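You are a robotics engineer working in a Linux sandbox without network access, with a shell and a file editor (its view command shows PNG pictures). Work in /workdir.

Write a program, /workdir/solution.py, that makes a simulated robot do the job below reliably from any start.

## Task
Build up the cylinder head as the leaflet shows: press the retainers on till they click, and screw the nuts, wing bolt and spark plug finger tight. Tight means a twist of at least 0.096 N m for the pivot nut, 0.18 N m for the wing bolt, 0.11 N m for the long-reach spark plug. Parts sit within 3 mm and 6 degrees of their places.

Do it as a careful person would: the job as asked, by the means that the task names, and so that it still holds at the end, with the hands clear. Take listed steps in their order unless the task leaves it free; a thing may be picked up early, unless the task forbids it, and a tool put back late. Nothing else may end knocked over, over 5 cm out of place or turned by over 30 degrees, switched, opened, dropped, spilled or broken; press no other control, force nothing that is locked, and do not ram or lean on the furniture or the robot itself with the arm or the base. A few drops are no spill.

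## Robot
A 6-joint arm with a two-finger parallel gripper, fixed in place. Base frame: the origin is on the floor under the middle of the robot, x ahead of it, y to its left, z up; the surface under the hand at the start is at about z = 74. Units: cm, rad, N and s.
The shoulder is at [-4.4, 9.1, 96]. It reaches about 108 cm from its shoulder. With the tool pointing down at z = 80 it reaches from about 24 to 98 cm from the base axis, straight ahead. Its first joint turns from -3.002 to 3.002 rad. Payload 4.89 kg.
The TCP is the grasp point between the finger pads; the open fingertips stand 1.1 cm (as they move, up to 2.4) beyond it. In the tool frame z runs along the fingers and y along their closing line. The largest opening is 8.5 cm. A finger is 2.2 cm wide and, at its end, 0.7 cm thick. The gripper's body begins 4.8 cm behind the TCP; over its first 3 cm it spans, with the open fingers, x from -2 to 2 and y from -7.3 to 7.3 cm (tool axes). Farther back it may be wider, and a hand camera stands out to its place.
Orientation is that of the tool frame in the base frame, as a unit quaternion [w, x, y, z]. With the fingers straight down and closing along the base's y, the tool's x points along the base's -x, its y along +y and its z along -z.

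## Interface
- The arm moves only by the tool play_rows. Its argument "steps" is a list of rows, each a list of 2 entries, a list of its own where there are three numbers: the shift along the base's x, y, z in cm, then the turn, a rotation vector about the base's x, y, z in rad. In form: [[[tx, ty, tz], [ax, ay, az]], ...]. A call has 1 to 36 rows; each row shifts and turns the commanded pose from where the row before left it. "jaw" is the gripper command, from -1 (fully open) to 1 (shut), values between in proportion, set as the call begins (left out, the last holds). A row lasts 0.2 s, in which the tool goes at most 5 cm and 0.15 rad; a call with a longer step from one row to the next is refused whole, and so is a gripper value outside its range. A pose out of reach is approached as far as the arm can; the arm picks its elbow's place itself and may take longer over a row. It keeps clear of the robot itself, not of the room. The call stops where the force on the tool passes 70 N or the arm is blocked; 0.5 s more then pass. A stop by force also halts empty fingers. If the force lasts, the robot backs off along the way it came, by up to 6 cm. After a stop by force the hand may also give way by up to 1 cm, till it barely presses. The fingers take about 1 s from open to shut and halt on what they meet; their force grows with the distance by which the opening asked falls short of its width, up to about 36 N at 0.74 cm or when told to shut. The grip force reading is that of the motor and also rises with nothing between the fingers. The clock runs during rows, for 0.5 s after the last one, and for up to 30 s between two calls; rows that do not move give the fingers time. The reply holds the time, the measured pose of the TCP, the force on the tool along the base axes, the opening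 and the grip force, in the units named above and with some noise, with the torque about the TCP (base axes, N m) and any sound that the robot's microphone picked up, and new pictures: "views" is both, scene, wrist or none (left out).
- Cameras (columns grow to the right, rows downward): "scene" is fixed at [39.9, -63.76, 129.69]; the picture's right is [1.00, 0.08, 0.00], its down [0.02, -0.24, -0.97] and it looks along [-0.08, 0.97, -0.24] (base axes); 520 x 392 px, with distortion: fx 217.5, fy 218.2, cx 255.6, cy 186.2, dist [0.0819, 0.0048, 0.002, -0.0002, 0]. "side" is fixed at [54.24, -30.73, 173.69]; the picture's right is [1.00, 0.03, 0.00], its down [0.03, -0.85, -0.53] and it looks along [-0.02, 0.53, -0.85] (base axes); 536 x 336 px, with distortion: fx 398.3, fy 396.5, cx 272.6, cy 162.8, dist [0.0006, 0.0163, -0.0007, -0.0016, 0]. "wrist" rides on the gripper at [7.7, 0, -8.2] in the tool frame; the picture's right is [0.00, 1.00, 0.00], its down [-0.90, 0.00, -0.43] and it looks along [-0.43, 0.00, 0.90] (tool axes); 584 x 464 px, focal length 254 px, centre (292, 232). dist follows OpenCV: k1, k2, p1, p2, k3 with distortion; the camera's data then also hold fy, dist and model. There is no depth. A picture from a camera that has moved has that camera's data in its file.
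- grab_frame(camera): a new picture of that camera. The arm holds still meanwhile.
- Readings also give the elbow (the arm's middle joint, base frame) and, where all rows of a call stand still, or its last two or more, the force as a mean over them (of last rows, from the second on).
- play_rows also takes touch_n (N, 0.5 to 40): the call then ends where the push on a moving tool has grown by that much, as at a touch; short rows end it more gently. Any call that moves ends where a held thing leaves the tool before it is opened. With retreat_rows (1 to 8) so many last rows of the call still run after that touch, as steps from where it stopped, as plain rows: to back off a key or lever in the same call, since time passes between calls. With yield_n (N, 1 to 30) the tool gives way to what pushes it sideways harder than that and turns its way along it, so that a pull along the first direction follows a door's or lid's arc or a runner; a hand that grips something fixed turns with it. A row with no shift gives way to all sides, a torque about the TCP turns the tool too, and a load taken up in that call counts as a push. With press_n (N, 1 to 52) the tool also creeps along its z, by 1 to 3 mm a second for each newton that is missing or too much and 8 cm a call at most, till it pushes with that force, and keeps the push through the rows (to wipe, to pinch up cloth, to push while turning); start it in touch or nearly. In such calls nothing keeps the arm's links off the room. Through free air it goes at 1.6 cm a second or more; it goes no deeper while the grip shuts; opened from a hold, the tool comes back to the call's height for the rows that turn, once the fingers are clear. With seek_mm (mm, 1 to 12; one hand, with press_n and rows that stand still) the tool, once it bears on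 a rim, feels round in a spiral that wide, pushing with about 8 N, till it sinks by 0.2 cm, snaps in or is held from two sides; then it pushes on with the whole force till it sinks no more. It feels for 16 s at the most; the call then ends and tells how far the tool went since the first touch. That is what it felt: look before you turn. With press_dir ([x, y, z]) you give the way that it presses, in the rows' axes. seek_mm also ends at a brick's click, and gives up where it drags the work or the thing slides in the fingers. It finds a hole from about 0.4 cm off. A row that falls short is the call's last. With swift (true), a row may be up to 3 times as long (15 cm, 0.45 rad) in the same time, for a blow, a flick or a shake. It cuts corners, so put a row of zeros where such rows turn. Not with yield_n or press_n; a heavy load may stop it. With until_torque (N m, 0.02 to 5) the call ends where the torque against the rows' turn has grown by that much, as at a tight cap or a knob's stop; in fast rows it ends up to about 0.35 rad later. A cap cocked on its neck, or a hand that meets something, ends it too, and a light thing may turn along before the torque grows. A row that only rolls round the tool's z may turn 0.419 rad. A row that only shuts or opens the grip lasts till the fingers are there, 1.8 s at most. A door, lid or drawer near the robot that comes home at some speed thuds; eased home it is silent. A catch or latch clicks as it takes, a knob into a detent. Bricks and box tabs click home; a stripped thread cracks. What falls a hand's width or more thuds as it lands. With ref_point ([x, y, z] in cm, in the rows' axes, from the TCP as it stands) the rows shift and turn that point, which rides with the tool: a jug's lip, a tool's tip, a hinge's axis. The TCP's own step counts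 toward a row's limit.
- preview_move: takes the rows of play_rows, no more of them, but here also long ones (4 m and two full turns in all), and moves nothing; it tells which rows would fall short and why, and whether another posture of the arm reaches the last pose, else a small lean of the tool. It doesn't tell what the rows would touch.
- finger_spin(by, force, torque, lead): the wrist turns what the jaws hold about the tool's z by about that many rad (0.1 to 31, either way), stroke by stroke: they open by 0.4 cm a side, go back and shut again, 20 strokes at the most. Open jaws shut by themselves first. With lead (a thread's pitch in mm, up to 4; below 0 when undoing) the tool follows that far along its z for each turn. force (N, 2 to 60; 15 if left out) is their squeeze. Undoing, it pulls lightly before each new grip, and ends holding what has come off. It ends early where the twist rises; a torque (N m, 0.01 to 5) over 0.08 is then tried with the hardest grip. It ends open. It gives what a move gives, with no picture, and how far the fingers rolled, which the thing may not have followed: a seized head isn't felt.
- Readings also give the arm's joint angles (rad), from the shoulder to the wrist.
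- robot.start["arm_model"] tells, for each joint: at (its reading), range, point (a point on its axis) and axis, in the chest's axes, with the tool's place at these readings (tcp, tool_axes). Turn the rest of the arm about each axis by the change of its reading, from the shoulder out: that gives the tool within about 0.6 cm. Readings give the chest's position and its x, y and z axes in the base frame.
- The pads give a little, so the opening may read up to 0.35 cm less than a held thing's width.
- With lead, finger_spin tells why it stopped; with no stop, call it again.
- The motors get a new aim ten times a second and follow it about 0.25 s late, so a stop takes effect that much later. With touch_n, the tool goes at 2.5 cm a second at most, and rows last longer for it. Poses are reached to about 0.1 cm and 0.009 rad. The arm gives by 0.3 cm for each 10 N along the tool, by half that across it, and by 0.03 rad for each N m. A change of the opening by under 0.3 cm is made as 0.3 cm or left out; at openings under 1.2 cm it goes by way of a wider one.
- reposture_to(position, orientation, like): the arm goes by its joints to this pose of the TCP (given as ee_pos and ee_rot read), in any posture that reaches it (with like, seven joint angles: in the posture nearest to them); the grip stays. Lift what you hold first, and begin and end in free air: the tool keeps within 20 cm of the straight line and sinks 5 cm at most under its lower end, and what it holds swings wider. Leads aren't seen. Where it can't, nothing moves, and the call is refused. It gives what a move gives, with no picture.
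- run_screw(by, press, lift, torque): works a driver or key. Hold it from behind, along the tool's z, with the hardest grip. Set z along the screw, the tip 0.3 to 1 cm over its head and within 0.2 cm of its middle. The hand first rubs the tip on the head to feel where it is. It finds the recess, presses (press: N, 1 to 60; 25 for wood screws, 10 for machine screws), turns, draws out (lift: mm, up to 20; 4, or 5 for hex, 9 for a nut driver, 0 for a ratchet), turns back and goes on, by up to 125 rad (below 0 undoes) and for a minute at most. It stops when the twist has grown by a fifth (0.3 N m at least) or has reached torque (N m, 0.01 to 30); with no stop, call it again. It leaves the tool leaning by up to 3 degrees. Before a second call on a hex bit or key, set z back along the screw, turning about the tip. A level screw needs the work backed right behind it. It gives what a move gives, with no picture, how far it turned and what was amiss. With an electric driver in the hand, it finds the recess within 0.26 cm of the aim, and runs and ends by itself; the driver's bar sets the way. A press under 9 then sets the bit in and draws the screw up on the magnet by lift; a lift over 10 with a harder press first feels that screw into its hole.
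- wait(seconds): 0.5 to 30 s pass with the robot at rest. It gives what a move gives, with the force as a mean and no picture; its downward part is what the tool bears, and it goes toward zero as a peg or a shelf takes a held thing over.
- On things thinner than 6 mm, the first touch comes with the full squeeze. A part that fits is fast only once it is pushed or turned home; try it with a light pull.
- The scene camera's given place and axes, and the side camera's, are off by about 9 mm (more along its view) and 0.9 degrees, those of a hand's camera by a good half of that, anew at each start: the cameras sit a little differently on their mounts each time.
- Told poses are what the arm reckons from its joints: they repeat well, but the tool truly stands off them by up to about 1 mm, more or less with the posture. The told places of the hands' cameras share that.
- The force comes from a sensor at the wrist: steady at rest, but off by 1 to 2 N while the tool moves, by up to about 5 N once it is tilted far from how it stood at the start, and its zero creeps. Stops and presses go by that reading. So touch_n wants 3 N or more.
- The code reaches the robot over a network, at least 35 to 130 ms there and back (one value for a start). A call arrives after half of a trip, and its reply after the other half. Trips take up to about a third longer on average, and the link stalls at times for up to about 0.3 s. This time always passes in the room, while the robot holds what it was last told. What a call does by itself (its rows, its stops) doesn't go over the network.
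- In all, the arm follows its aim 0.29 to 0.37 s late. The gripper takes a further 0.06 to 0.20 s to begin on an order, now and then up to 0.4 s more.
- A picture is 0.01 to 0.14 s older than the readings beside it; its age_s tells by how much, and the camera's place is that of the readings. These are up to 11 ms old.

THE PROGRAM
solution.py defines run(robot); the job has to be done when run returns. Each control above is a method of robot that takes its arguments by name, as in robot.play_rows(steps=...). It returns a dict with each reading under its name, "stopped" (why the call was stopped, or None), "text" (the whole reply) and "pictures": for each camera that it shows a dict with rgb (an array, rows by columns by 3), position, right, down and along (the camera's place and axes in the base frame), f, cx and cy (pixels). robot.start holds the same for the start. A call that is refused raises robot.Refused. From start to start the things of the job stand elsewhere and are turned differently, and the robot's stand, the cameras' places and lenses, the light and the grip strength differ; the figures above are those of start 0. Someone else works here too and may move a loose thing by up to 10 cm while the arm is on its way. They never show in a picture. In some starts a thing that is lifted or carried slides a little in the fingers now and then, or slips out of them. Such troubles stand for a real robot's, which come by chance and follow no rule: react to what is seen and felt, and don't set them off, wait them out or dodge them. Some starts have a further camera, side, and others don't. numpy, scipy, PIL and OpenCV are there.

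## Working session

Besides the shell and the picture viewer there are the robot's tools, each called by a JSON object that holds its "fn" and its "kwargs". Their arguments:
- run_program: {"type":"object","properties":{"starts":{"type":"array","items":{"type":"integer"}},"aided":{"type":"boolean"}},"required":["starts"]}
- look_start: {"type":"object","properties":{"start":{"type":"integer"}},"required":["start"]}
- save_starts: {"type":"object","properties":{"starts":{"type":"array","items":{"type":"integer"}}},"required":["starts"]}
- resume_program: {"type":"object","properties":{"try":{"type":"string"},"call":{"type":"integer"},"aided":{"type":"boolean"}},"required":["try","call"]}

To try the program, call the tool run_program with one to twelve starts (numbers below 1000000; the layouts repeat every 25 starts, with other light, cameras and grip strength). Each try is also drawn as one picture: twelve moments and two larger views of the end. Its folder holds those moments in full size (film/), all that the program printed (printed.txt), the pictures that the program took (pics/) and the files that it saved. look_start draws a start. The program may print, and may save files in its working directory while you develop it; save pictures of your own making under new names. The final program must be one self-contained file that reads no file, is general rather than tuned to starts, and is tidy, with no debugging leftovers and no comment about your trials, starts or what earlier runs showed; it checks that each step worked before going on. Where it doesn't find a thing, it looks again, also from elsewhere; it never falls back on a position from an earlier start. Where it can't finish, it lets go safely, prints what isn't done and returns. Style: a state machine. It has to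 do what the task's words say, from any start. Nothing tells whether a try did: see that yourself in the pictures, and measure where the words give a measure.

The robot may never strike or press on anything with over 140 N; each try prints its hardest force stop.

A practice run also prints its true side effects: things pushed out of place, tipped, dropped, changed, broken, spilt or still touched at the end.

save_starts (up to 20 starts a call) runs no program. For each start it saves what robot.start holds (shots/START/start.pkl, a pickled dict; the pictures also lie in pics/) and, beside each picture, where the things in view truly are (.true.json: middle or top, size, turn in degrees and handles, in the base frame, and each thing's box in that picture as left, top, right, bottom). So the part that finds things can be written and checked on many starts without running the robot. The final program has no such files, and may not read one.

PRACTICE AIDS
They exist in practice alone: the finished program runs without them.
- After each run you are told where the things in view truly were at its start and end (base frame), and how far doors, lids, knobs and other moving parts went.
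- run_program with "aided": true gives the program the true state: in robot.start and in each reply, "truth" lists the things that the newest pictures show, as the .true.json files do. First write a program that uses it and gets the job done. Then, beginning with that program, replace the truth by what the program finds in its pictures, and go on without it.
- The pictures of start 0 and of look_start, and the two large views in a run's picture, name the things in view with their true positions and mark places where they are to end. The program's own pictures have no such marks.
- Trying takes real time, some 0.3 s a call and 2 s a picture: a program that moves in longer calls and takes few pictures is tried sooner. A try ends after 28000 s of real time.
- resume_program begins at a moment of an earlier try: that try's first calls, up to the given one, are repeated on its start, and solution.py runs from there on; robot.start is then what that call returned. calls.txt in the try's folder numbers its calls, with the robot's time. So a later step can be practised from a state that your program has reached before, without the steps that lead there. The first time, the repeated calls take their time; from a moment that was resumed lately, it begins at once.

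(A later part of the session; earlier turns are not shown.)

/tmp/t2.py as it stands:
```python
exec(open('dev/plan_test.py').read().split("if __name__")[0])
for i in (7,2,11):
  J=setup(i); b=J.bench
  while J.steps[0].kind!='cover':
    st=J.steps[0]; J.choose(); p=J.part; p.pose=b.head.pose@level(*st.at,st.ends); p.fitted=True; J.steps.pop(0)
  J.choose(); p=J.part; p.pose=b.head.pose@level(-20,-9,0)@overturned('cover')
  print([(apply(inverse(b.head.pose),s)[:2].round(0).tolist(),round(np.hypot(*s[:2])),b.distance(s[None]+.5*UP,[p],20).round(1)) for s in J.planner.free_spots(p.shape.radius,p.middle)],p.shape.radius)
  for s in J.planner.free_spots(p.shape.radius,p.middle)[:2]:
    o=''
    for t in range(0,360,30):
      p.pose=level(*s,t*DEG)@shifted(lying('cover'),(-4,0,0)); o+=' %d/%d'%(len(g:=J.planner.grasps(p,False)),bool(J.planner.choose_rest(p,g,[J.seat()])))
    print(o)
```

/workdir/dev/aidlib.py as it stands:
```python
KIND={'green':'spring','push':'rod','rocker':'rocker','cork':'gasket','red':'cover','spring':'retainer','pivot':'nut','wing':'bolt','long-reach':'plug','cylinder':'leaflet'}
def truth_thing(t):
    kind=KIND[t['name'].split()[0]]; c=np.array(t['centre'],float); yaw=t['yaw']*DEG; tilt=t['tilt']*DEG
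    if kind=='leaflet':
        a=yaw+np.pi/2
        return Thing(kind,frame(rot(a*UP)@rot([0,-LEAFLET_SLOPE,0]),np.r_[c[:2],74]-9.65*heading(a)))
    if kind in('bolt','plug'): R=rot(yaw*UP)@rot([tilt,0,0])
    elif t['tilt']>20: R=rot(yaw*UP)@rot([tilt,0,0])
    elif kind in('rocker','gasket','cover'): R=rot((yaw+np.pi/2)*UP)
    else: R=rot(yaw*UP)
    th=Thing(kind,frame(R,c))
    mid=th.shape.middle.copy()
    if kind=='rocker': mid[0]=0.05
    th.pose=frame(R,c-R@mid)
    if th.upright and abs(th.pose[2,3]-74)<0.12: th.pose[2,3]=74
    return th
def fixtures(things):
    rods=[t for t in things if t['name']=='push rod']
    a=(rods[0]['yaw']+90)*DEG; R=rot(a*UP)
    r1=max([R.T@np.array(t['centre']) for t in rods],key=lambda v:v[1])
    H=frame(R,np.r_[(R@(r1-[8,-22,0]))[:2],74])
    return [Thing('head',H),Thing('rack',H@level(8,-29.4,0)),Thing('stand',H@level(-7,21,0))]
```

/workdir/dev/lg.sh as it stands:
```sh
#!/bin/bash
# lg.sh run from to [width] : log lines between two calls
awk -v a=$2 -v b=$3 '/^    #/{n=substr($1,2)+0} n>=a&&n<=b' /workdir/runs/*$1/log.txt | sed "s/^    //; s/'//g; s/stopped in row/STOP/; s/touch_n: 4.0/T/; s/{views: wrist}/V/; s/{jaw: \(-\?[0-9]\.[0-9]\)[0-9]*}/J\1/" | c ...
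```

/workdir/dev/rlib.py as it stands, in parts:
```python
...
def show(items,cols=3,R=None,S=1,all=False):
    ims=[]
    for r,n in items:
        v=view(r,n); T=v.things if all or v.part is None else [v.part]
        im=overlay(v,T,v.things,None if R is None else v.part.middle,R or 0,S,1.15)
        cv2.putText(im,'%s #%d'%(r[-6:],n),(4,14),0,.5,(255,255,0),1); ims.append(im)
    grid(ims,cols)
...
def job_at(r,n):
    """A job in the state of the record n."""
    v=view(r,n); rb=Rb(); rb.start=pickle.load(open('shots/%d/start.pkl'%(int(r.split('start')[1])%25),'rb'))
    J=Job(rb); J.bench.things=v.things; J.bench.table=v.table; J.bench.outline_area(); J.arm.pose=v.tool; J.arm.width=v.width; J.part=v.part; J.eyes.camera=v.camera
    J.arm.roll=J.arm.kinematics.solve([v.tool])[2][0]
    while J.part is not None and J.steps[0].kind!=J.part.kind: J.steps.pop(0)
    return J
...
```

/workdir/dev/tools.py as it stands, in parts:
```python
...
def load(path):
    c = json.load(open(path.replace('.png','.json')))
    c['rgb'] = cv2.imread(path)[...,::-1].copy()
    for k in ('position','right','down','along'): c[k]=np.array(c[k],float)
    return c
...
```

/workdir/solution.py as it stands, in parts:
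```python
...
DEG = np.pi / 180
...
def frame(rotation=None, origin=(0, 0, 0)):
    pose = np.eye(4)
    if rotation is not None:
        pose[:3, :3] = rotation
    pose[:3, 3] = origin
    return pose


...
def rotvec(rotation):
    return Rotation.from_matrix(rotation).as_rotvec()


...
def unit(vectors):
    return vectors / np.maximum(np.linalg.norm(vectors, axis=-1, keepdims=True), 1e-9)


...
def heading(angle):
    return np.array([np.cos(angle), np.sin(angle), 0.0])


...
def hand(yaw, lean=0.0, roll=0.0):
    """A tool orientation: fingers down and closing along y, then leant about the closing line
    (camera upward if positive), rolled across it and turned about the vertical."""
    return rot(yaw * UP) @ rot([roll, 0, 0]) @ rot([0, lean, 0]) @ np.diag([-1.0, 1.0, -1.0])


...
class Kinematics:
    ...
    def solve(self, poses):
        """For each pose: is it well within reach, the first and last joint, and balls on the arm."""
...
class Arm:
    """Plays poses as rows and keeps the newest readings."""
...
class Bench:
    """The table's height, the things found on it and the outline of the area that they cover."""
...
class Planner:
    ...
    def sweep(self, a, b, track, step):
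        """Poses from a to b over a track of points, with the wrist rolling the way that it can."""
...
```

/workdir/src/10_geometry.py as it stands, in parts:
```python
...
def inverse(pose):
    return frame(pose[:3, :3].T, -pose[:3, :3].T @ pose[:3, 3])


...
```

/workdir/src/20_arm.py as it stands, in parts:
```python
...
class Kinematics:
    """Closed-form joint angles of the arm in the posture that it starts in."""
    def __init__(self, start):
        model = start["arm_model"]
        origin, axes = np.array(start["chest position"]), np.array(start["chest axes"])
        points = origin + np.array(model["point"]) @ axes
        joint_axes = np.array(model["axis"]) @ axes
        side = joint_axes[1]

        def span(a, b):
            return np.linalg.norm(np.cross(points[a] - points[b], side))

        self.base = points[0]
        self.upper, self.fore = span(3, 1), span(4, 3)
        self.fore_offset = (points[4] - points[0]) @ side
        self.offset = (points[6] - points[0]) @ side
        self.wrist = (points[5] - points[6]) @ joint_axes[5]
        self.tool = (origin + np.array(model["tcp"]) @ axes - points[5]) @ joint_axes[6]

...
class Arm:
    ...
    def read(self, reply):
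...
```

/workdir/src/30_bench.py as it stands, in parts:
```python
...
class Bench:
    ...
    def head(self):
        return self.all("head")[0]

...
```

```bash
cd /workdir; cat dev/rlib.py; cat dev/log.py; cat dev/t2.py
```

```text
import sys,pickle,glob,time,os; sys.path.insert(0,'dev')
for f in sorted(glob.glob('src/[1-9]*.py'))+['dev/aidlib.py']: exec(compile(open(f).read(),f,'exec'))
exec(open('dev/vlib.py').read().split("def overlay")[1].join(["def overlay",""]).split("def others")[0])
np.set_printoptions(precision=2,suppress=True,linewidth=200)
def rundir(r): return glob.glob('runs/%s'%r)[0] if '_' in r else r
_c={}
def recs(r):
    if r not in _c: _c.clear(); _c[r]=pickle.load(open('runs/%s/views.pkl'%r,'rb'))
    return _c[r]
def view(r,n,offset=None):
    R=recs(r); d=[x for x in R if x['n']==n][0]; cam=Camera()
    for x in R:
        if x['n']<=n:
            p=x['pic']; cam.mounts.append(inverse(x['pose'])@frame(Rotation.from_matrix(np.array([p['right'],p['down'],p['along']]).T).as_matrix(),p['position']))
    p=dict(d['pic']); p['rgb']=cv2.imdecode(p['rgb'],1)
    v=View(cam,p,d['pose'],d['width']); cam.offset=d['offset'].copy() if offset is None else offset
    v.n=n; v.truth=d['truth']; v.held=d['held']; v.state=d['state']; v.table=d['table']; v.things=[]; v.part=None; v.width=d['width']
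    for k,pose,fitted,me in d['things']:
        t=Thing(k,pose); t.fitted=fitted; v.things.append(t)
        if me: v.part=t
    if v.held is not None and v.part: v.part.pose=v.tool@v.held
    return v
def show(items,cols=3,R=None,S=1,all=False):
    ims=[]
    for r,n in items:
        v=view(r,n); T=v.things if all or v.part is None else [v.part]
        im=overlay(v,T,v.things,None if R is None else v.part.middle,R or 0,S,1.15)
        cv2.putText(im,'%s #%d'%(r[-6:],n),(4,14),0,.5,(255,255,0),1); ims.append(im)
    grid(ims,cols)
def changes_at(r,n):
    """Changes of the compare state that began at call n."""
    R=recs(r); after=[]
    for d in R:
        if d['n']>n:
            if d['state']!='compare': break
            after.append(d)
    out=[]; b=Bench(after[0]['table']); V=[view(r,d['n']) for d in after]; b.things=V[0].things
    for d,v in zip(after,V):
        c=[x for x in R if x['n']<n and x['state'] in('check','survey') and np.linalg.norm(x['pose']-d['pose'])<.35]
        ok=[x for x in c if x['state']=='survey' or R[R.index(x) if 0 else [y['n'] for y in R].index(x['n'])]]
        ref=None
        for x in c[::-1]:
            nxt=[y for y in R if y['n']>x['n'] and y['state'] not in('check','survey','orient')][0]
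            if x['state']=='survey' or nxt['state']=='look': ref=x; break
        st=view(r,nxt['n']); bv=view(r,ref['n'],v.camera.offset)
        if ref['state']=='survey': bv.camera=v.camera
        ch=Change(bv,st.things,v,b); ch.before=bv; out.append(ch)
    return out,b
def true_part(r,n,kind,b):
    T={}
    for d in recs(r):
        if n-12<d['n']<n+30 and d['state'] in('search','compare'):
            for t in d['truth']:
                if KIND.get(t['name'].split()[0])==kind and all(np.linalg.norm(t['centre']-x.middle)>.7 for x in b.all(kind)): T=t
    return T
class Rb: pass
def job_at(r,n):
    """A job in the state of the record n."""
    v=view(r,n); rb=Rb(); rb.start=pickle.load(open('shots/%d/start.pkl'%(int(r.split('start')[1])%25),'rb'))
    J=Job(rb); J.bench.things=v.things; J.bench.table=v.table; J.bench.outline_area(); J.arm.pose=v.tool; J.arm.width=v.width; J.part=v.part; J.eyes.camera=v.camera
    J.arm.roll=J.arm.kinematics.solve([v.tool])[2][0]
    while J.part is not None and J.steps[0].kind!=J.part.kind: J.steps.pop(0)
    return J
def why(J,poses):
    K=J.arm.kinematics; poses=np.asarray(poses); fine,first,last,links=K.solve(poses); along=poses[:,:3,2]
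    out=np.stack([np.cos(first),np.sin(first),0*first],1); side=np.cross(UP,out); w=links[:,0]-K.base
    for p,f,l,s,ww,o in zip(poses,fine,last,(side*along).sum(1),w,out): print(p[:3,3],'tilt %.0f'%np.degrees(np.arccos(-p[2,2])),f,'last %.2f side %.2f fwd %.0f reach %.1f/%.1f'%(l,s,ww@o,np.hypot(ww@o,ww[2]),K.upper+K.fore))
def nearest(J,pose,opening):
    balls=hand_balls(opening); links=J.arm.kinematics.solve([pose])[3][0]
    P=np.vstack([apply(pose,balls[:,:3]),links]); R=np.r_[balls[:,3],np.full(len(links),ARM_RADIUS)]
    o=[(float((t.distance(P)-R).min()),t.kind,int((t.distance(P)-R).argmin())-len(P)) for t in J.bench.things]
    return ['%.2f %s ball%d'%x for x in sorted(o)[:2]],'table %.2f'%(P[:,2]-R-J.bench.table).min()


import pickle,time,traceback,os
np.set_printoptions(precision=2,suppress=True,linewidth=200)
def f2(v): return '('+','.join('%.2f'%x for x in np.ravel(v))+')'
class Dev(Job):
    def __init__(s,robot):
        super().__init__(robot)
        s.out=open('log.txt','w'); s.n=0; s.truth=[]; s.saved=[]; s.notes=[]
        arm,eyes=s.arm,s.eyes
        if ONLY: s.steps=[x for x in s.steps if x.kind in ONLY]
        call=arm.call
        def logged(rows,**o):
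            s.n+=1
            try: return call(rows,**o)
            finally:
                r=arm.reply
                if 'views' in o:
                    new=r.get('truth',[]); s.truth=new+[x for x in s.truth if s.state in('search','examine') and all(np.linalg.norm(np.subtract(x['centre'],y['centre']))>.3 for y in new)]
                s.out.write('    #%d t%.0f n%d %s p%s w%.2f f%s tq%.2f r%.2f %s %s\n'%(s.n,r['t'],len(rows),o or '',f2(arm.pose[:3,3]),arm.width,f2(arm.force),r['torque'][2],arm.roll,(r['stopped'] or '')[:45],[l for l in r['text'].splitlines() if l.startswith('heard')] or ''))
                if 'heard' in r['text'] and 'snap' not in r['text']: s.note([l for l in r['text'].splitlines() if l.startswith('heard')][0])
        arm.call=logged
        snap=eyes.snap
        def snapped():
            v=snap(); v.n=s.n
            s.saved.append(dict(n=s.n,state=s.state,pic={k:(cv2.imencode('.jpg',x,[cv2.IMWRITE_JPEG_QUALITY,97,cv2.IMWRITE_JPEG_SAMPLING_FACTOR,cv2.IMWRITE_JPEG_SAMPLING_FACTOR_444])[1] if k=='rgb' else x) for k,x in arm.reply['pictures']['wrist'].items()},pose=arm.pose.copy(),width=arm.width,truth=s.truth,offset=eyes.camera.offset.copy(),table=s.bench.table,
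                things=[(t.kind,t.pose.copy(),t.fitted,t is s.part) for t in s.bench.things],held=None if s.held is None else s.held.copy()))
            return v
        eyes.snap=snapped
        ih=eyes.in_hand
        def in_hand(part,held,*a):
            new=ih(part,held,*a); d=new[:3,3]-held[:3,3]
            s.log('HAND %s change%s rot%s prior-err %s err %s'%(part.kind,f2(d),f2(rotvec(new[:3,:3]@held[:3,:3].T)/DEG),s.err(Thing(part.kind,arm.pose@held),arm.pose),s.err(Thing(part.kind,arm.pose@new),arm.pose)))
            return new
        eyes.in_hand=in_hand
        cf=eyes.confirm
        def confirm(t,views):
            m=t.middle; ok=cf(t,views)
            s.log('CONF %s %s like %.2f moved%s err %s'%(t.kind,ok,likeness(outlines(t,views[-1:],s.bench.things),t.pose[None])[0],f2(t.middle-m),s.err(t)))
            return ok
        eyes.confirm=confirm
        fa=eyes.find_askew
        def find_askew(kind,ch,c):
            n=len(s.bench.things); fa(kind,ch,c); t=s.bench.things[-1]
            s.log('ASKEW '+('%.2f err %s'%(eyes.merit(t,eyes.best_views(t,[x.view for x in ch])),s.err(t)) if len(s.bench.things)>n else 'none'))
        eyes.find_askew=find_askew
        idf=eyes.identify
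        def identify(t,views):
            l=idf(t,views); s.log('IDENT #%d %.2f %s err %s'%(s.n,l,'askew' if t.askew else '',s.err(t))); return l
        eyes.identify=identify
        ins=eyes.inspect
        def inspect(t,views,starts):
            p=starts[0]; l=ins(t,views,starts); H=s.bench.head.pose
            s.log('INSP %s like %.2f off%s rot%s err %s truth %s'%(t.kind,l,f2((t.pose[:3,3]-p[:3,3])@H[:3,:3]),f2(rotvec(t.pose[:3,:3]@p[:3,:3].T)/DEG),s.err(t),s.raw(t)))
            return l
        eyes.inspect=inspect
    def match(s,t):
        c=[x for x in s.truth if KIND.get(x['name'].split()[0])==t.kind]
        return min(c,key=lambda x:np.linalg.norm(np.array(x['centre'])-t.middle)) if c else None
    def raw(s,t):
        x=s.match(t)
        return x and '%s y%.0f t%.0f'%(x['centre'],x['yaw'],x['tilt'])
    def err(s,t,tool=None):
        x=s.match(t)
        if not x: return '-'
        m=t.shape.middle.copy()
        if t.kind=='rocker': m[0]=0.05
        d=apply(t.pose,m)-x['centre']
        if tool is not None: d=d@tool[:3,:3]
        return '%s tilt %.0f/%.0f'%(f2(d),np.degrees(np.arccos(np.clip(t.pose[2,2],-1,1))),x['tilt'])
    def log(s,text): s.out.write(text+'\n'); s.out.flush()
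    def note(s,text): s.log('NOTE '+text); s.notes.append('#%d %s'%(s.n,text.replace('the ','')[:60]))
    def plan(s):
        t0=time.process_time(); super().plan(); g=s.grasp
        s.log('PLAN %s -> %s hold %d tilt %.0f open %.1f cost %.1f cpu %.1f'%(s.part.kind,s.place.name,HOLDS[s.part.kind].index(g.hold),np.degrees(np.arccos(-g.pose[2,2])),g.opening,g.cost,time.process_time()-t0))
    def insert(s,pose):
        n=s.n
        try: super().insert(pose)
        finally:
            if s.held is not None:
                d=(s.arm.pose@s.held)[:3,3]-pose[:3,3]
                s.log('INS %s %s calls %d d%s'%(s.part.kind,s.place.name,s.n-n,f2(d)))
                if s.n-n>9: s.notes.append('%s/%s %d calls'%(s.part.kind,s.place.name,s.n-n))
    def take_stock(s,kinds,views,*a):
        before=list(s.bench.things); super().take_stock(kinds,views,*a)
        if kinds: s.log('STOCK '+'; '.join('%s %.2f %s'%(t.kind,s.eyes.merit(t,s.eyes.best_views(t,views)) if t.kind!='stand' else 0,f2(t.middle)) for t in s.bench.things if t not in before)+' MISSING %s'%s.missing())
    def feel_table(s):
        z=s.bench.table; super().feel_table(); s.log('TABLE %.2f -> %.2f head %s yaw %.2f cam %s'%(z,s.bench.table,f2(s.bench.head.pose[:3,3]),azimuth(s.bench.head.pose[:3,0])/DEG,f2(s.eyes.camera.offset*[1,1,1,57,57,57])))
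    def run(s):
        for st in State:
            name=st.name.lower()
            if hasattr(s,name):
                def wrapped(f=getattr(s,name),name=name):
                    s.state=name; s.truth=[] if name in('search','examine') else s.truth; s.log('== %s #%d %s cpu %.0f'%(name,s.n,s.steps[0].kind if s.steps else '',time.process_time()))
                    if name=='search': s.note('search '+s.steps[0].kind)
                    try: return f()
                    except Setback as e: s.note('%s(%s): %s'%(name,s.steps[0].kind if s.steps else '',e)); raise
                setattr(s,name,wrapped)
        try: super().run()
        except Exception: traceback.print_exc(limit=-3); s.log(traceback.format_exc())
        finally:
            s.log('END '+'; '.join('%s %s y%.0f t%.0f'%(x['name'],x['centre'],x['yaw'],x['tilt']) for x in s.truth)); pickle.dump(s.saved,open('views.pkl','wb')); s.out.close()
            print('left',len(s.steps),'calls',s.n,'cpu %.0f'%time.process_time(),'|',' | '.join(s.notes)[:420])
def run(robot): Dev(robot).run()
exec(open('dev/rlib.py').read())
def nxt(r,n): return [d['n'] for d in recs(r) if d['n']>n][0]
for a in sys.argv[1:]:
    r,n=a.split('#'); r=os.path.basename(glob.glob('runs/0%s_start%s'%tuple(r.split('_')))[0])
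    J=job_at(r,nxt(r,int(n))); p=J.part; P=J.planner; H=inverse(J.bench.head.pose)
    p.askew='askew' in [l for l in open('runs/%s/log.txt'%r) if l.startswith('IDENT #%s '%n)][0]
    print(a,p.kind,p.askew,apply(H,p.middle),'axes',(H@p.pose)[:3,0],(H@p.pose)[:3,2],'r %.0f'%np.hypot(*p.middle[:2]))
    for direct in (True,False):
      for least in (LEAST_ROOM,BRUSHING):
        opts=list(P.grasp_options(p,direct,(1.6,.8) if least>0 else (.55,))); g=P.grasps(p,direct,least)
        print('  direct',direct,least,'options',collections.Counter(HOLDS[p.kind].index(x.hold) for x in opts),'ok',[(HOLDS[p.kind].index(x.hold),round(np.degrees(np.arccos(-x.pose[2,2]))),round(x.cost,1)) for x in g[:8]],len(g))
    t0=time.time()
    try: J.plan(); print('  plan',J.place.name,HOLDS[p.kind].index(J.grasp.hold),'%.1fs'%(time.time()-t0))
    except Setback as e: print('  ',e,'%.1fs'%(time.time()-t0))
```

```bash
cd /workdir; for r in 805 807; do echo == $r; n=$(grep -n "out of reach" runs/042_start$r/log.txt | head -1 | cut -d: -f1); sed -n "$((n-12)),$((n+3))p" runs/042_start$r/log.txt | cut -c1-200; done; ls runs/042_start805; tail -3 runs/042_start805/calls.txt | cut -c1-400; grep -n "joint" runs/042_start805/calls.txt | head -2 | cut -c1-300
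```

```text
== 805
    #909 t2360 n1 {'views': 'wrist'} p(41.31,35.03,95.69) w8.51 f(0.64,-0.34,-0.09) tq0.06 r-0.28  
    #910 t2365 n20 {'jaw': -1.0} p(44.58,49.28,107.66) w8.51 f(-0.10,-0.40,0.10) tq0.05 r1.48  
    #911 t2366 n1 {'views': 'wrist'} p(44.60,49.27,107.65) w8.51 f(0.08,-0.44,0.16) tq0.04 r1.48  
    #912 t2369 n11 {'jaw': -1.0} p(63.19,53.46,95.69) w8.51 f(0.40,0.10,0.20) tq0.04 r0.93  
    #913 t2370 n1 {'views': 'wrist'} p(63.20,53.46,95.71) w8.51 f(0.37,0.05,0.25) tq0.04 r0.93  
    #914 t2376 n28 {'jaw': -1.0} p(60.51,56.28,95.65) w8.51 f(-0.10,-0.10,0.40) tq0.05 r-1.29  
    #915 t2377 n1 {'views': 'wrist'} p(60.51,56.27,95.65) w8.51 f(-0.02,-0.09,0.17) tq0.05 r-1.29  
    #916 t2380 n11 {'jaw': -1.0} p(56.92,36.76,95.69) w8.51 f(-0.30,0.20,0.20) tq0.04 r-1.95  
    #917 t2381 n1 {'views': 'wrist'} p(56.92,36.78,95.69) w8.51 f(-0.03,0.50,0.16) tq0.04 r-1.95  
    #918 t2386 n22 {'jaw': -1.0} p(5.18,36.10,95.72) w8.51 f(0.70,0.00,-0.40) tq0.05 r0.42  
    #919 t2387 n1 {'views': 'wrist'} p(5.20,36.11,95.72) w8.51 f(0.55,-0.11,-0.27) tq0.06 r0.42  
    #920 t2388 n12 {'jaw': -1.0} p(5.25,35.97,95.72) w8.51 f(0.50,0.00,-0.20) tq0.05 r0.41  
NOTE search(cover): a pose was out of reach
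== recover #920 cover cpu 198
    #921 t2389 n1 {'jaw': -1.0} p(5.26,35.97,95.72) w8.51 f(0.32,0.07,-0.19) tq0.05 r0.41  
    #922 t2390 n8  p(5.26,35.97,95.72) w8.51 f(0.30,-0.30,-0.20) tq0.05 r0.41  
== 807
    #887 t2201 n20 {'jaw': -1.0} p(47.51,55.77,107.68) w8.53 f(-1.80,0.90,-1.00) tq-0.02 r1.52  
    #888 t2202 n1 {'views': 'wrist'} p(47.51,55.76,107.69) w8.53 f(-1.57,0.82,-0.69) tq-0.01 r1.52  
    #889 t2205 n11 {'jaw': -1.0} p(59.13,54.82,107.66) w8.53 f(-1.70,1.20,0.70) tq-0.01 r2.20  
    #890 t2206 n1 {'views': 'wrist'} p(59.11,54.83,107.67) w8.53 f(-1.92,1.09,0.34) tq-0.01 r2.20  
    #891 t2214 n36 {'jaw': -1.0} p(58.66,55.32,107.75) w8.53 f(-0.60,1.00,-0.60) tq0.00 r-1.13  
    #892 t2218 n15 {'jaw': -1.0} p(58.43,55.52,107.74) w8.53 f(-0.90,0.50,-1.10) tq0.00 r-2.50  
    #893 t2219 n1 {'views': 'wrist'} p(58.43,55.52,107.74) w8.53 f(-1.20,0.50,-0.92) tq0.01 r-2.50  
    #894 t2222 n12 {'jaw': -1.0} p(59.98,43.20,98.76) w8.53 f(-1.40,0.60,-0.10) tq-0.01 r-1.88  
    #895 t2223 n1 {'views': 'wrist'} p(59.98,43.20,98.77) w8.53 f(-1.42,0.86,-0.11) tq-0.01 r-1.88  
    #896 t2228 n21 {'jaw': -1.0} p(7.87,42.63,95.64) w8.53 f(-0.50,1.10,-0.30) tq-0.02 r0.42  
    #897 t2229 n1 {'views': 'wrist'} p(7.91,42.64,95.65) w8.53 f(-0.66,1.12,-0.44) tq-0.02 r0.42  
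    #898 t2230 n13 {'jaw': -1.0} p(15.95,34.58,95.67) w8.53 f(-1.60,1.90,-0.20) tq-0.02 r0.09  
NOTE search(cover): a pose was out of reach
== recover #898 cover cpu 120
    #899 t2231 n1 {'jaw': -1.0} p(15.94,34.59,95.67) w8.53 f(-1.68,1.63,-0.17) tq-0.02 r0.10  
    #900 t2232 n8  p(15.91,34.60,95.78) w8.53 f(-1.70,1.40,0.00) tq-0.02 r0.10  
calls.txt
film
film.png
log.txt
pics
printed.txt
solution.py
views.pkl
951 2418.4 s play_rows
952 2419.3 s play_rows
953 2420.3 s play_rows
```

```bash
cd /workdir; dev/lg.sh 042_start812 146 166 170;  dev/lg.sh 042_start809 1366 1384 170
```

```text
#146 t400 n1 V p(51.32,45.92,97.28) w8.53 f(0.36,-0.08,0.12) tq-0.01 r-0.92  
#147 t404 n19 J-1.0 p(50.60,45.34,97.27) w8.53 f(0.50,-0.20,0.20) tq-0.01 r-2.50  
#148 t405 n1 V p(50.61,45.33,97.28) w8.53 f(0.22,-0.02,0.26) tq-0.01 r-2.50  
IDENT #148 0.66 askew err (0.01,-0.01,-0.06) tilt 90/90
== fetch #148 spring cpu 45
PLAN spring -> table hold 0 tilt 38 open 3.9 cost 8.4 cpu 0.2
#149 t414 n36 J0.0 p(50.20,44.37,97.31) w3.87 f(-3.10,1.80,-0.80) tq-0.31 r0.21  
#150 t416 n3 J0.0 p(50.19,44.33,92.18) w3.87 f(-3.00,1.50,-0.80) tq-0.27 r0.21  
#151 t417 n1 V p(50.20,44.34,92.20) w3.87 f(-3.17,1.89,-0.69) tq-0.31 r0.21  
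CONF spring True like 0.58 moved(0.00,-0.01,0.02) err (0.01,-0.02,-0.05) tilt 90/90
PLAN spring -> table hold 0 tilt 38 open 3.9 cost 8.3 cpu 0.2
#152 t419 n6 J0.0 p(50.25,44.26,92.22) w3.87 f(-3.20,1.80,0.00) tq-0.31 r0.20  
#153 t422 n11 {T} p(50.23,44.28,88.11) w3.87 f(-3.10,2.20,-0.30) tq-0.31 r0.20  
#154 t424 n7 {T} p(50.22,44.30,87.83) w3.87 f(-3.40,1.90,0.00) tq-0.32 r0.20 STOP 6: the force on the tool chang 
NOTE fetch(spring): the fingers met something beside the valve spring
== recover #154 spring cpu 45
#155 t425 n1 J-0.0 p(50.24,44.27,87.82) w4.68 f(-3.20,2.08,-0.59) tq-0.31 r0.20  
#156 t428 n8  p(50.22,44.27,92.81) w4.68 f(-3.30,1.80,-1.10) tq-0.33 r0.20  
== examine #156 spring cpu 45
#157 t434 n30 J-1.0 p(51.26,44.59,94.27) w8.53 f(0.20,-0.10,0.00) tq-0.02 r2.20  
#158 t435 n1 V p(51.26,44.59,94.28) w8.53 f(0.08,-0.07,0.13) tq-0.01 r2.20  
#159 t440 n18 J-1.0 p(52.02,45.25,94.32) w8.53 f(0.00,-0.30,0.30) tq-0.02 r0.63  
#160 t441 n1 V p(52.02,45.25,94.33) w8.53 f(0.13,-0.20,0.18) tq-0.01 r0.64  
#161 t446 n20 J-1.0 p(51.32,45.97,94.23) w8.53 f(0.60,0.00,0.20) tq0.00 r-0.93  
#162 t446 n1 V p(51.32,45.97,94.24) w8.53 f(0.30,0.08,0.14) tq-0.01 r-0.93  
#163 t451 n19 J-1.0 p(50.64,45.28,94.33) w8.53 f(0.10,0.30,0.20) tq-0.02 r-2.49  
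#164 t452 n1 V p(50.64,45.28,94.32) w8.53 f(0.34,0.41,0.17) tq-0.01 r-2.49  
IDENT #164 0.61 askew err (-0.01,-0.01,-0.06) tilt 90/90
== fetch #164 spring cpu 46
PLAN spring -> table hold 0 tilt 38 open 3.9 cost 11.4 cpu 0.3
#165 t461 n36 J0.0 p(50.21,44.35,94.28) w3.95 f(-3.00,1.90,-0.90) tq-0.31 r0.20  
#166 t462 n2 J0.0 p(50.21,44.36,92.17) w3.95 f(-3.00,1.80,-0.80) tq-0.29 r0.20  
#1366 t3486 n1 V p(71.32,22.49,98.39) w8.51 f(-0.17,-0.25,-0.88) tq0.02 r-0.94  
#1367 t3491 n19 J-1.0 p(70.40,22.24,98.37) w8.51 f(0.00,-0.30,-1.00) tq0.01 r-2.52  
#1368 t3492 n1 V p(70.40,22.24,98.37) w8.51 f(-0.03,-0.08,-1.00) tq0.01 r-2.52  
IDENT #1368 0.81  err (0.03,-0.10,-0.10) tilt 92/93
== fetch #1368 cover cpu 259
PLAN cover -> table hold 1 tilt 36 open 6.2 cost 3.6 cpu 0.1
#1369 t3501 n32 J-0.4 p(73.61,24.55,85.12) w6.24 f(-0.50,-1.00,0.10) tq-0.03 r-0.33  
#1370 t3502 n1 V p(73.60,24.55,85.13) w6.24 f(-0.27,-1.04,-0.10) tq-0.06 r-0.33  
CONF cover True like 0.69 moved(-0.01,0.00,0.01) err (0.02,-0.09,-0.09) tilt 92/93
PLAN cover -> table hold 1 tilt 36 open 6.2 cost 3.6 cpu 0.1
#1371 t3504 n6 J-0.4 p(73.57,24.65,85.06) w6.24 f(0.30,-0.80,-0.30) tq-0.06 r-0.33  
#1372 t3505 n10 {T} p(73.59,24.63,85.00) w6.24 f(-0.10,-1.20,-0.20) tq-0.06 r-0.33 STOP 2: the force on the tool chang 
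NOTE fetch(cover): the fingers met something beside the rocker cover
== recover #1372 cover cpu 259
#1373 t3507 n1 J-0.6 p(73.59,24.64,85.01) w7.03 f(-0.26,-1.11,-0.37) tq-0.06 r-0.33  
#1374 t3509 n8  p(73.59,24.65,90.00) w7.03 f(-0.20,-1.20,-1.00) tq-0.07 r-0.33  
== examine #1374 cover cpu 259
#1375 t3516 n30 J-1.0 p(69.56,22.33,98.27) w8.51 f(0.00,0.40,-1.00) tq0.02 r-2.52  
#1376 t3517 n1 V p(69.57,22.33,98.26) w8.51 f(0.17,0.37,-1.02) tq0.00 r-2.52  
#1377 t3521 n20 J-1.0 p(70.42,22.61,98.28) w8.51 f(-0.80,-0.10,-1.20) tq0.00 r-0.95  
#1378 t3522 n1 V p(70.42,22.61,98.28) w8.51 f(-0.83,0.06,-1.11) tq0.01 r-0.95  
#1379 t3527 n20 J-1.0 p(70.73,21.68,98.26) w8.51 f(-0.40,0.50,-1.10) tq0.02 r0.61  
#1380 t3528 n1 V p(70.73,21.69,98.26) w8.51 f(-0.38,0.52,-1.15) tq0.01 r0.61  
#1381 t3533 n20 J-1.0 p(69.79,21.40,98.19) w8.51 f(-0.20,0.00,-1.00) tq0.02 r2.17  
#1382 t3534 n1 V p(69.79,21.40,98.19) w8.51 f(0.02,0.11,-1.11) tq0.02 r2.17  
IDENT #1382 0.81  err (-0.01,-0.10,-0.13) tilt 92/93
== fetch #1382 cover cpu 261
PLAN cover -> table hold 1 tilt 36 open 6.2 cost 6.6 cpu 0.1
#1383 t3543 n36 J-0.4 p(73.57,24.62,90.73) w6.24 f(-0.70,-1.00,-0.50) tq-0.04 r-0.33  
#1384 t3545 n3 J-0.4 p(73.61,24.59,85.01) w6.24 f(0.10,-0.70,0.50) tq-0.04 r-0.33  
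```

```bash
cd /workdir; cat > /tmp/s.py <<'E'
exec(open('dev/rlib.py').read())
r='042_start812'
show([(r,146),(r,151),(r,160),(r,162)],2,R=90,S=3,all=False)
J=job_at(r,151); H=inverse(J.bench.head.pose); print(H@J.part.pose)
E
python /tmp/s.py; grep -B3 "NOTE fetch" runs/042_start812/log.txt | grep "STOP\|NOTE" | cut -c1-130 | head -40; grep "^PLAN" runs/042_start812/log.txt | wc -l
```

```text
[[-0.02 -0.35 -0.94 -1.57]
 [-0.04 -0.94  0.35  0.38]
 [-1.    0.04  0.   11.11]
 [ 0.    0.    0.    1.  ]]
NOTE fetch(spring): the fingers met something beside the valve spring
NOTE fetch(spring): the fingers met something beside the valve spring
NOTE fetch(spring): the fingers met something beside the valve spring
NOTE fetch(spring): the fingers met something beside the valve spring
NOTE fetch(spring): the fingers met something beside the valve spring
NOTE fetch(spring): the fingers met something beside the valve spring
NOTE fetch(spring): the fingers met something beside the valve spring
NOTE fetch(spring): the fingers met something beside the valve spring
NOTE fetch(spring): the fingers met something beside the valve spring
NOTE fetch(spring): the fingers met something beside the valve spring
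NOTE fetch(spring): the fingers met something beside the valve spring
NOTE fetch(spring): the valve spring is not as it seemed
33
```

View /tmp/a.png

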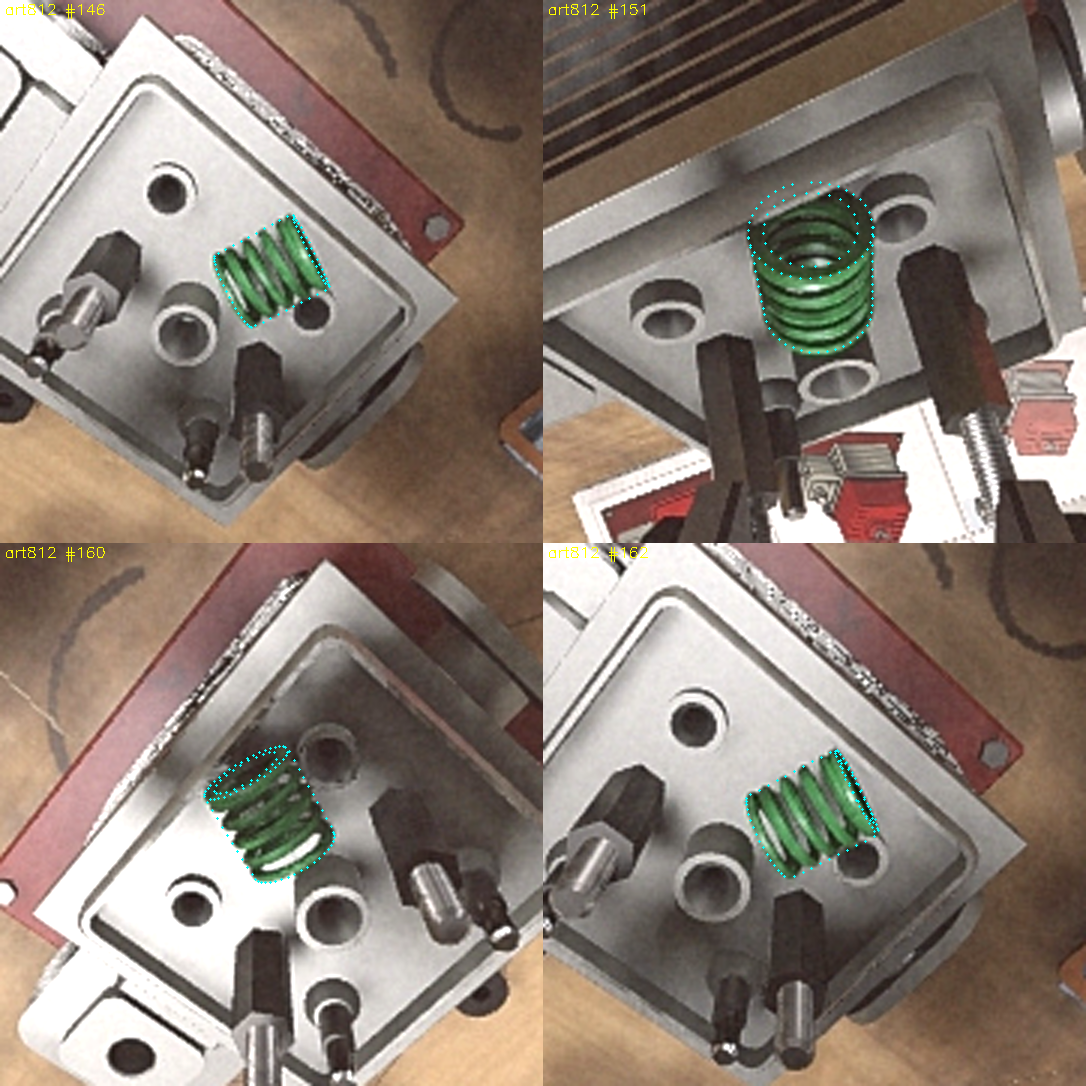

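```bash
cd /workdir; cat > /tmp/probe.py <<'E'

import pickle
def run(robot):
    arm=Arm(robot); out=[]
    def pv(goal):
        a=arm.pose; mid=frame(goal[:3,:3],np.r_[goal[:2,3]*1.0+12*unit(goal[:2,3]-[-4.4,9.1]),goal[2,3]])
        pl=Planner(arm,Bench(74.0)); P=list(pl.sweep(a,mid,[],400.0))
        P=P[1::max(1,len(P)//6)]+[mid,goal]
        rows=[];aim=a
        for p in P:
            rows.append([(p[:3,3]-aim[:3,3]).round(2).tolist(),rotvec(p[:3,:3]@aim[:3,:3].T).round(4).tolist()]); aim=p
        try: r=robot.preview_move(steps=rows); return len(rows),r['text']
        except robot.Refused as e: return 0,'REF '+str(e)
    for x,y,z,roll in ((5.25,35.97,100.7,0.41),(15.9,34.6,100.8,0.1)):
        f=arm.kinematics.solve([frame(hand(0),(x,y,z))])[2][0]
        print(pv(frame(hand(f-roll),(x,y,z))))
    for b in (-50,0,40,70,100):
      for z in (80,96,108):
        for roll in (-2.6,-1.3,0,1.3,2.6):
          for r in (22,26,30,34,38):
            p=np.r_[np.array([-4.4,9.1])+r*heading(b*DEG)[:2],z]
            f=arm.kinematics.solve([frame(hand(0),p)])[2][0]
            g=frame(hand(f-roll),p)
            out.append((b,z,roll,r,g,bool(arm.kinematics.solve([g])[0][0]),pv(g)))
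    pickle.dump(out,open('pv.pkl','wb'))
E
cat src/[1-9]*.py /tmp/probe.py > solution.py
```

```text
(no output)
```

{"fn": "run_program", "kwargs": {"starts": [805], "aided": true}}

```text
start 805: the program ran to its end; ended at 20 s after 377 calls; force stops 0; side effects: none; picture: runs/043_start805/film.png
truly, at the start (base frame, cm): green valve spring middle [42.7, 34.1, 75.2], turned 114.0 degrees; push rod middle [67.9, 36.8, 79.2], turned -45.0 degrees; rocker arm middle [55.2, 56.4, 74.7], turned 40.0 degrees; green valve spring middle [29.0, 43.4, 75.2], turned 16.0 degrees; push rod middle [71.1, 33.6, 79.2], turned -45.0 degrees; rocker arm middle [63.2, 52.1, 74.7], turned 34.0 degrees; cork cover gasket middle [26.6, 57.3, 75.5], turned -40.0 degrees; red rocker cover middle [29.1, 76.6, 78.0], turned 60.0 degrees; spring retainer middle [67.9, 43.5, 74.5], turned 10.0 degrees; pivot nut middle [69.6, 19.3, 74.6], turned -99.0 degrees; spring retainer middle [52.8, 27.3, 74.5], turned -50.0 degrees; pivot nut middle [61.4, 36.8, 74.6], turned -135.0 degrees; wing bolt middle [73.6, 45.7, 74.7], turned -136.0 degrees; long-reach spark plug middle [66.6, 14.8, 75.0], turned 27.0 degrees
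truly, at the end (base frame, cm): green valve spring middle [42.7, 34.1, 75.2], turned 114.0 degrees; push rod middle [67.9, 36.8, 79.2], turned -45.0 degrees; rocker arm middle [55.2, 56.4, 74.7], turned 40.0 degrees; green valve spring middle [29.0, 43.4, 75.2], turned 16.0 degrees; push rod middle [71.1, 33.6, 79.2], turned -45.0 degrees; rocker arm middle [63.2, 52.1, 74.7], turned 34.0 degrees; cork cover gasket middle [26.6, 57.3, 75.5], turned -40.0 degrees; red rocker cover middle [29.1, 76.6, 78.0], turned 60.0 degrees; spring retainer middle [67.9, 43.5, 74.5], turned 10.0 degrees; pivot nut middle [69.6, 19.3, 74.6], turned -99.0 degrees; spring retainer middle [52.8, 27.3, 74.5], turned -50.0 degrees; pivot nut middle [61.4, 36.8, 74.6], turned -135.0 degrees; wing bolt middle [73.6, 45.7, 74.7], turned -136.0 degrees; long-reach spark plug middle [66.6, 14.8, 75.0], turned 27.0 degrees
(11, "would fall short: row 11 (row 11: the arm would meet the robot's body; short by 2.1 cm and 0.0 rad; no clear posture reaches the last pose from here; it does with the tool turned by [-0.175, -0.192, 0.0] rad about the base axes)")
(11, "would fall short: row 11 (row 11: the arm would meet the robot's body; short by 2.1 cm and 0.0 rad; no clear posture reaches the last pose from here; it does with the tool turned by [-0.175, -0.192, 0.0] rad about the base axes)")
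```

```bash
cd /workdir; cat > /tmp/s.py <<'E'
exec(open('dev/rlib.py').read())
o=pickle.load(open('runs/043_start805/pv.pkl','rb'))
import re
st=pickle.load(open('shots/5/start.pkl','rb')); K=Kinematics(st); print(K.base, st['chest position'])
print(collections.Counter(re.sub(r'[-\d.]+','N',x[6][1])[:110] for x in o).most_common(8))
def code(x):
    n,t=x[6]
    c='.' if 'fall short' not in t else ('B' if 'body' in t else 'S' if 'itself' in t else 'x')
    if 'fall short' in t and 'row %d'%n not in t and '%d'%n not in t.split('(')[0]: c='?'
    return c if x[5] else c.lower()+'' if c!='.' else ','
for b in (-50,0,40,70,100):
    print('b',b,' | '.join(' '.join(''.join(code(x) for x in o if x[:3]==(b,z,roll)) for roll in (-2.6,-1.3,0,1.3,2.6)) for z in (80,96,108)))
E
python /tmp/s.py; ls start0/pics
```

```text
[ 5.99 -0.01 96.01] [-0.01, -0.01, 96.01]
[('every row is in reach', 207), ("would fall short: row N (row N: the arm would meet the robot's body; short by N cm and N rad; no clear posture", 92), ("would fall short: row N (row N: the arm would meet the robot's body; short by N cm and N rad; another posture ", 23), ("would fall short: row N, N, N (row N: the arm would meet the robot's body; short by N cm and N rad; no clear p", 11), ("would fall short: row N, N, N, N (row N: the arm would meet the robot's body; short by N cm and N rad; no clea", 9), ("would fall short: row N (row N: the arm can't take that pose from this posture; short by N cm and N rad; no cl", 8), ("would fall short: row N, N, N, N, N (row N: the arm would meet the robot's body; short by N cm and N rad; no c", 6), ("would fall short: row N, N, N, N, N, N, N (row N: the arm would meet the robot's body; short by N cm and N rad", 3)]
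b -50 bbbbb bbbbb bbbbb bbbbb bbxbb | bbb,. bbb,. bbb,. bbb,. bxx,. | xx,,. xx,,. xx,,. xx,,. xx?,.
b 0 bbbb, bbbb, bbbb, bbbb, bbbb, | b,,.. bb,.. b,,.. bb,.. b,,.. | ,,,.. ,,,.. ,,,.. ,,,.. ,,,..
b 40 b,... b,... b,... b,... b,... | BBB.. BBB.. BBB.. BBB.. BBB.. | BBBB. BBBB. BBBB. BBBB. BBBB.
b 70 ,.... ,.... ,.... ,.... ,.... | BB... BB... BB... BB... BB... | BBB.. BBB.. BBB.. BBB.. BBB..
b 100 ..... ..... ..... ..... ..... | BB... BB... BB... BB... BB... | BBB.. BBB.. BBB.. BBB.. BBB..
000_scene.json
000_scene.png
000_side.json
000_side.png
000_wrist.json
000_wrist.png
```

View /workdir/start0/pics/000_scene.png

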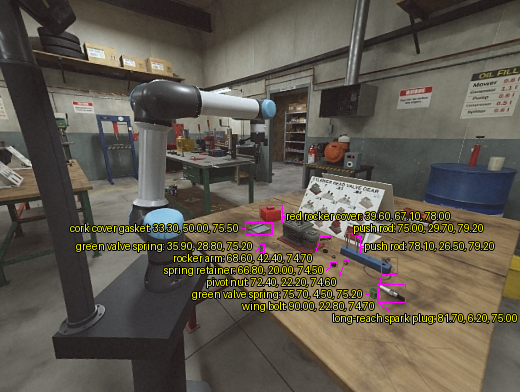

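```bash
cd /workdir; cat > /tmp/s.py <<'E'
exec(open('dev/rlib.py').read())
o=pickle.load(open('runs/043_start805/pv.pkl','rb'))
st=pickle.load(open('shots/5/start.pkl','rb')); K=Kinematics(st)
seen=set()
for x in o:
    if x[2]!=0: continue
    g=x[4]; fine,first,last,links=K.solve([g]); w=links[0,0]-K.base; out=heading(first[0])
    t=x[6][1]; print('%d/%d fwd %.1f h %.1f rad %.1f %s'%(x[0],x[1],w@out,w[2],np.hypot(*(g[:2,3]-K.base[:2])),'ok' if 'every' in t else 'BODY '+t.split('short by ')[-1][:5] if 'body' in t else 'x'),end=' | ')
    if x[3]==38: print()
for p in ((5.26,35.97,95.72),(15.9,34.6,95.78)):
    g=frame(hand(0),p); fine,first,last,links=K.solve([g]); w=links[0,0]-K.base; print(w@heading(first[0]),w[2])
print(K.upper,K.fore,K.offset,K.wrist,K.tool,K.fore_offset)
E
python /tmp/s.py
```

```text
-50/80 fwd -10.0 h 8.2 rad 8.6 BODY 8.9 c | -50/80 fwd -10.0 h 8.2 rad 12.5 BODY 4.0 c | -50/80 fwd -0.4 h 8.2 rad 16.5 BODY 10.9  | -50/80 fwd 5.5 h 8.2 rad 20.5 BODY 6.9 c | -50/80 fwd 10.4 h 8.2 rad 24.4 BODY 2.7 c | 
-50/96 fwd -10.0 h 24.2 rad 8.6 BODY 2.3 c | -50/96 fwd -10.0 h 24.2 rad 12.5 BODY 6.3 c | -50/96 fwd -0.4 h 24.2 rad 16.5 BODY 0.5 c | -50/96 fwd 5.5 h 24.2 rad 20.5 ok | -50/96 fwd 10.4 h 24.2 rad 24.4 ok | 
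-50/108 fwd -10.0 h 36.2 rad 8.6 x | -50/108 fwd -10.0 h 36.2 rad 12.5 x | -50/108 fwd -0.4 h 36.2 rad 16.5 ok | -50/108 fwd 5.5 h 36.2 rad 20.5 ok | -50/108 fwd 10.4 h 36.2 rad 24.4 ok | 
0/80 fwd -3.8 h 8.2 rad 14.8 BODY 1.4 c | 0/80 fwd 2.1 h 8.2 rad 18.1 BODY 9.1 c | 0/80 fwd 7.0 h 8.2 rad 21.6 BODY 5.1 c | 0/80 fwd 11.5 h 8.2 rad 25.3 BODY 1.3 c | 0/80 fwd 15.8 h 8.2 rad 29.1 ok | 
0/96 fwd -3.8 h 24.2 rad 14.8 BODY 2.6 c | 0/96 fwd 2.1 h 24.2 rad 18.1 ok | 0/96 fwd 7.0 h 24.2 rad 21.6 ok | 0/96 fwd 11.5 h 24.2 rad 25.3 ok | 0/96 fwd 15.8 h 24.2 rad 29.1 ok | 
0/108 fwd -3.8 h 36.2 rad 14.8 ok | 0/108 fwd 2.1 h 36.2 rad 18.1 ok | 0/108 fwd 7.0 h 36.2 rad 21.6 ok | 0/108 fwd 11.5 h 36.2 rad 25.3 ok | 0/108 fwd 15.8 h 36.2 rad 29.1 ok | 
40/80 fwd 10.1 h 8.2 rad 24.1 BODY 2.7 c | 40/80 fwd 14.0 h 8.2 rad 27.5 ok | 40/80 fwd 18.0 h 8.2 rad 31.1 ok | 40/80 fwd 22.0 h 8.2 rad 34.7 ok | 40/80 fwd 26.0 h 8.2 rad 38.4 ok | 
40/96 fwd 10.1 h 24.2 rad 24.1 BODY 0.7 c | 40/96 fwd 14.0 h 24.2 rad 27.5 BODY 8.1 c | 40/96 fwd 18.0 h 24.2 rad 31.1 BODY 4.1 c | 40/96 fwd 22.0 h 24.2 rad 34.7 ok | 40/96 fwd 26.0 h 24.2 rad 38.4 ok | 
40/108 fwd 10.1 h 36.2 rad 24.1 BODY 2.2 c | 40/108 fwd 14.0 h 36.2 rad 27.5 BODY 11.5  | 40/108 fwd 18.0 h 36.2 rad 31.1 BODY 7.5 c | 40/108 fwd 22.0 h 36.2 rad 34.7 BODY 3.5 c | 40/108 fwd 26.0 h 36.2 rad 38.4 ok | 
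70/80 fwd 16.8 h 8.2 rad 29.9 ok | 70/80 fwd 20.8 h 8.2 rad 33.6 ok | 70/80 fwd 24.8 h 8.2 rad 37.3 ok | 70/80 fwd 28.8 h 8.2 rad 41.1 ok | 70/80 fwd 32.8 h 8.2 rad 44.9 ok | 
70/96 fwd 16.8 h 24.2 rad 29.9 BODY 6.9 c | 70/96 fwd 20.8 h 24.2 rad 33.6 BODY 2.9 c | 70/96 fwd 24.8 h 24.2 rad 37.3 ok | 70/96 fwd 28.8 h 24.2 rad 41.1 ok | 70/96 fwd 32.8 h 24.2 rad 44.9 ok | 
70/108 fwd 16.8 h 36.2 rad 29.9 BODY 10.3  | 70/108 fwd 20.8 h 36.2 rad 33.6 BODY 6.3 c | 70/108 fwd 24.8 h 36.2 rad 37.3 BODY 2.3 c | 70/108 fwd 28.8 h 36.2 rad 41.1 ok | 70/108 fwd 32.8 h 36.2 rad 44.9 ok | 
100/80 fwd 21.1 h 8.2 rad 33.9 ok | 100/80 fwd 25.3 h 8.2 rad 37.8 ok | 100/80 fwd 29.5 h 8.2 rad 41.7 ok | 100/80 fwd 33.6 h 8.2 rad 45.6 ok | 100/80 fwd 37.7 h 8.2 rad 49.5 ok | 
100/96 fwd 21.1 h 24.2 rad 33.9 BODY 3.3 c | 100/96 fwd 25.3 h 24.2 rad 37.8 BODY 3.3 c | 100/96 fwd 29.5 h 24.2 rad 41.7 ok | 100/96 fwd 33.6 h 24.2 rad 45.6 ok | 100/96 fwd 37.7 h 24.2 rad 49.5 ok | 
100/108 fwd 21.1 h 36.2 rad 33.9 BODY 3.8 c | 100/108 fwd 25.3 h 36.2 rad 37.8 BODY 7.1 c | 100/108 fwd 29.5 h 36.2 rad 41.7 BODY 3.1 c | 100/108 fwd 33.6 h 36.2 rad 45.6 ok | 100/108 fwd 37.7 h 36.2 rad 49.5 ok | 
23.40074041034621 23.915664000000007
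23.41521201180592 23.97566400000001
42.49642310135521 39.18888857795394 13.400071999999998 9.998831000000001 24.205664000000017 0.6980689999999979
```

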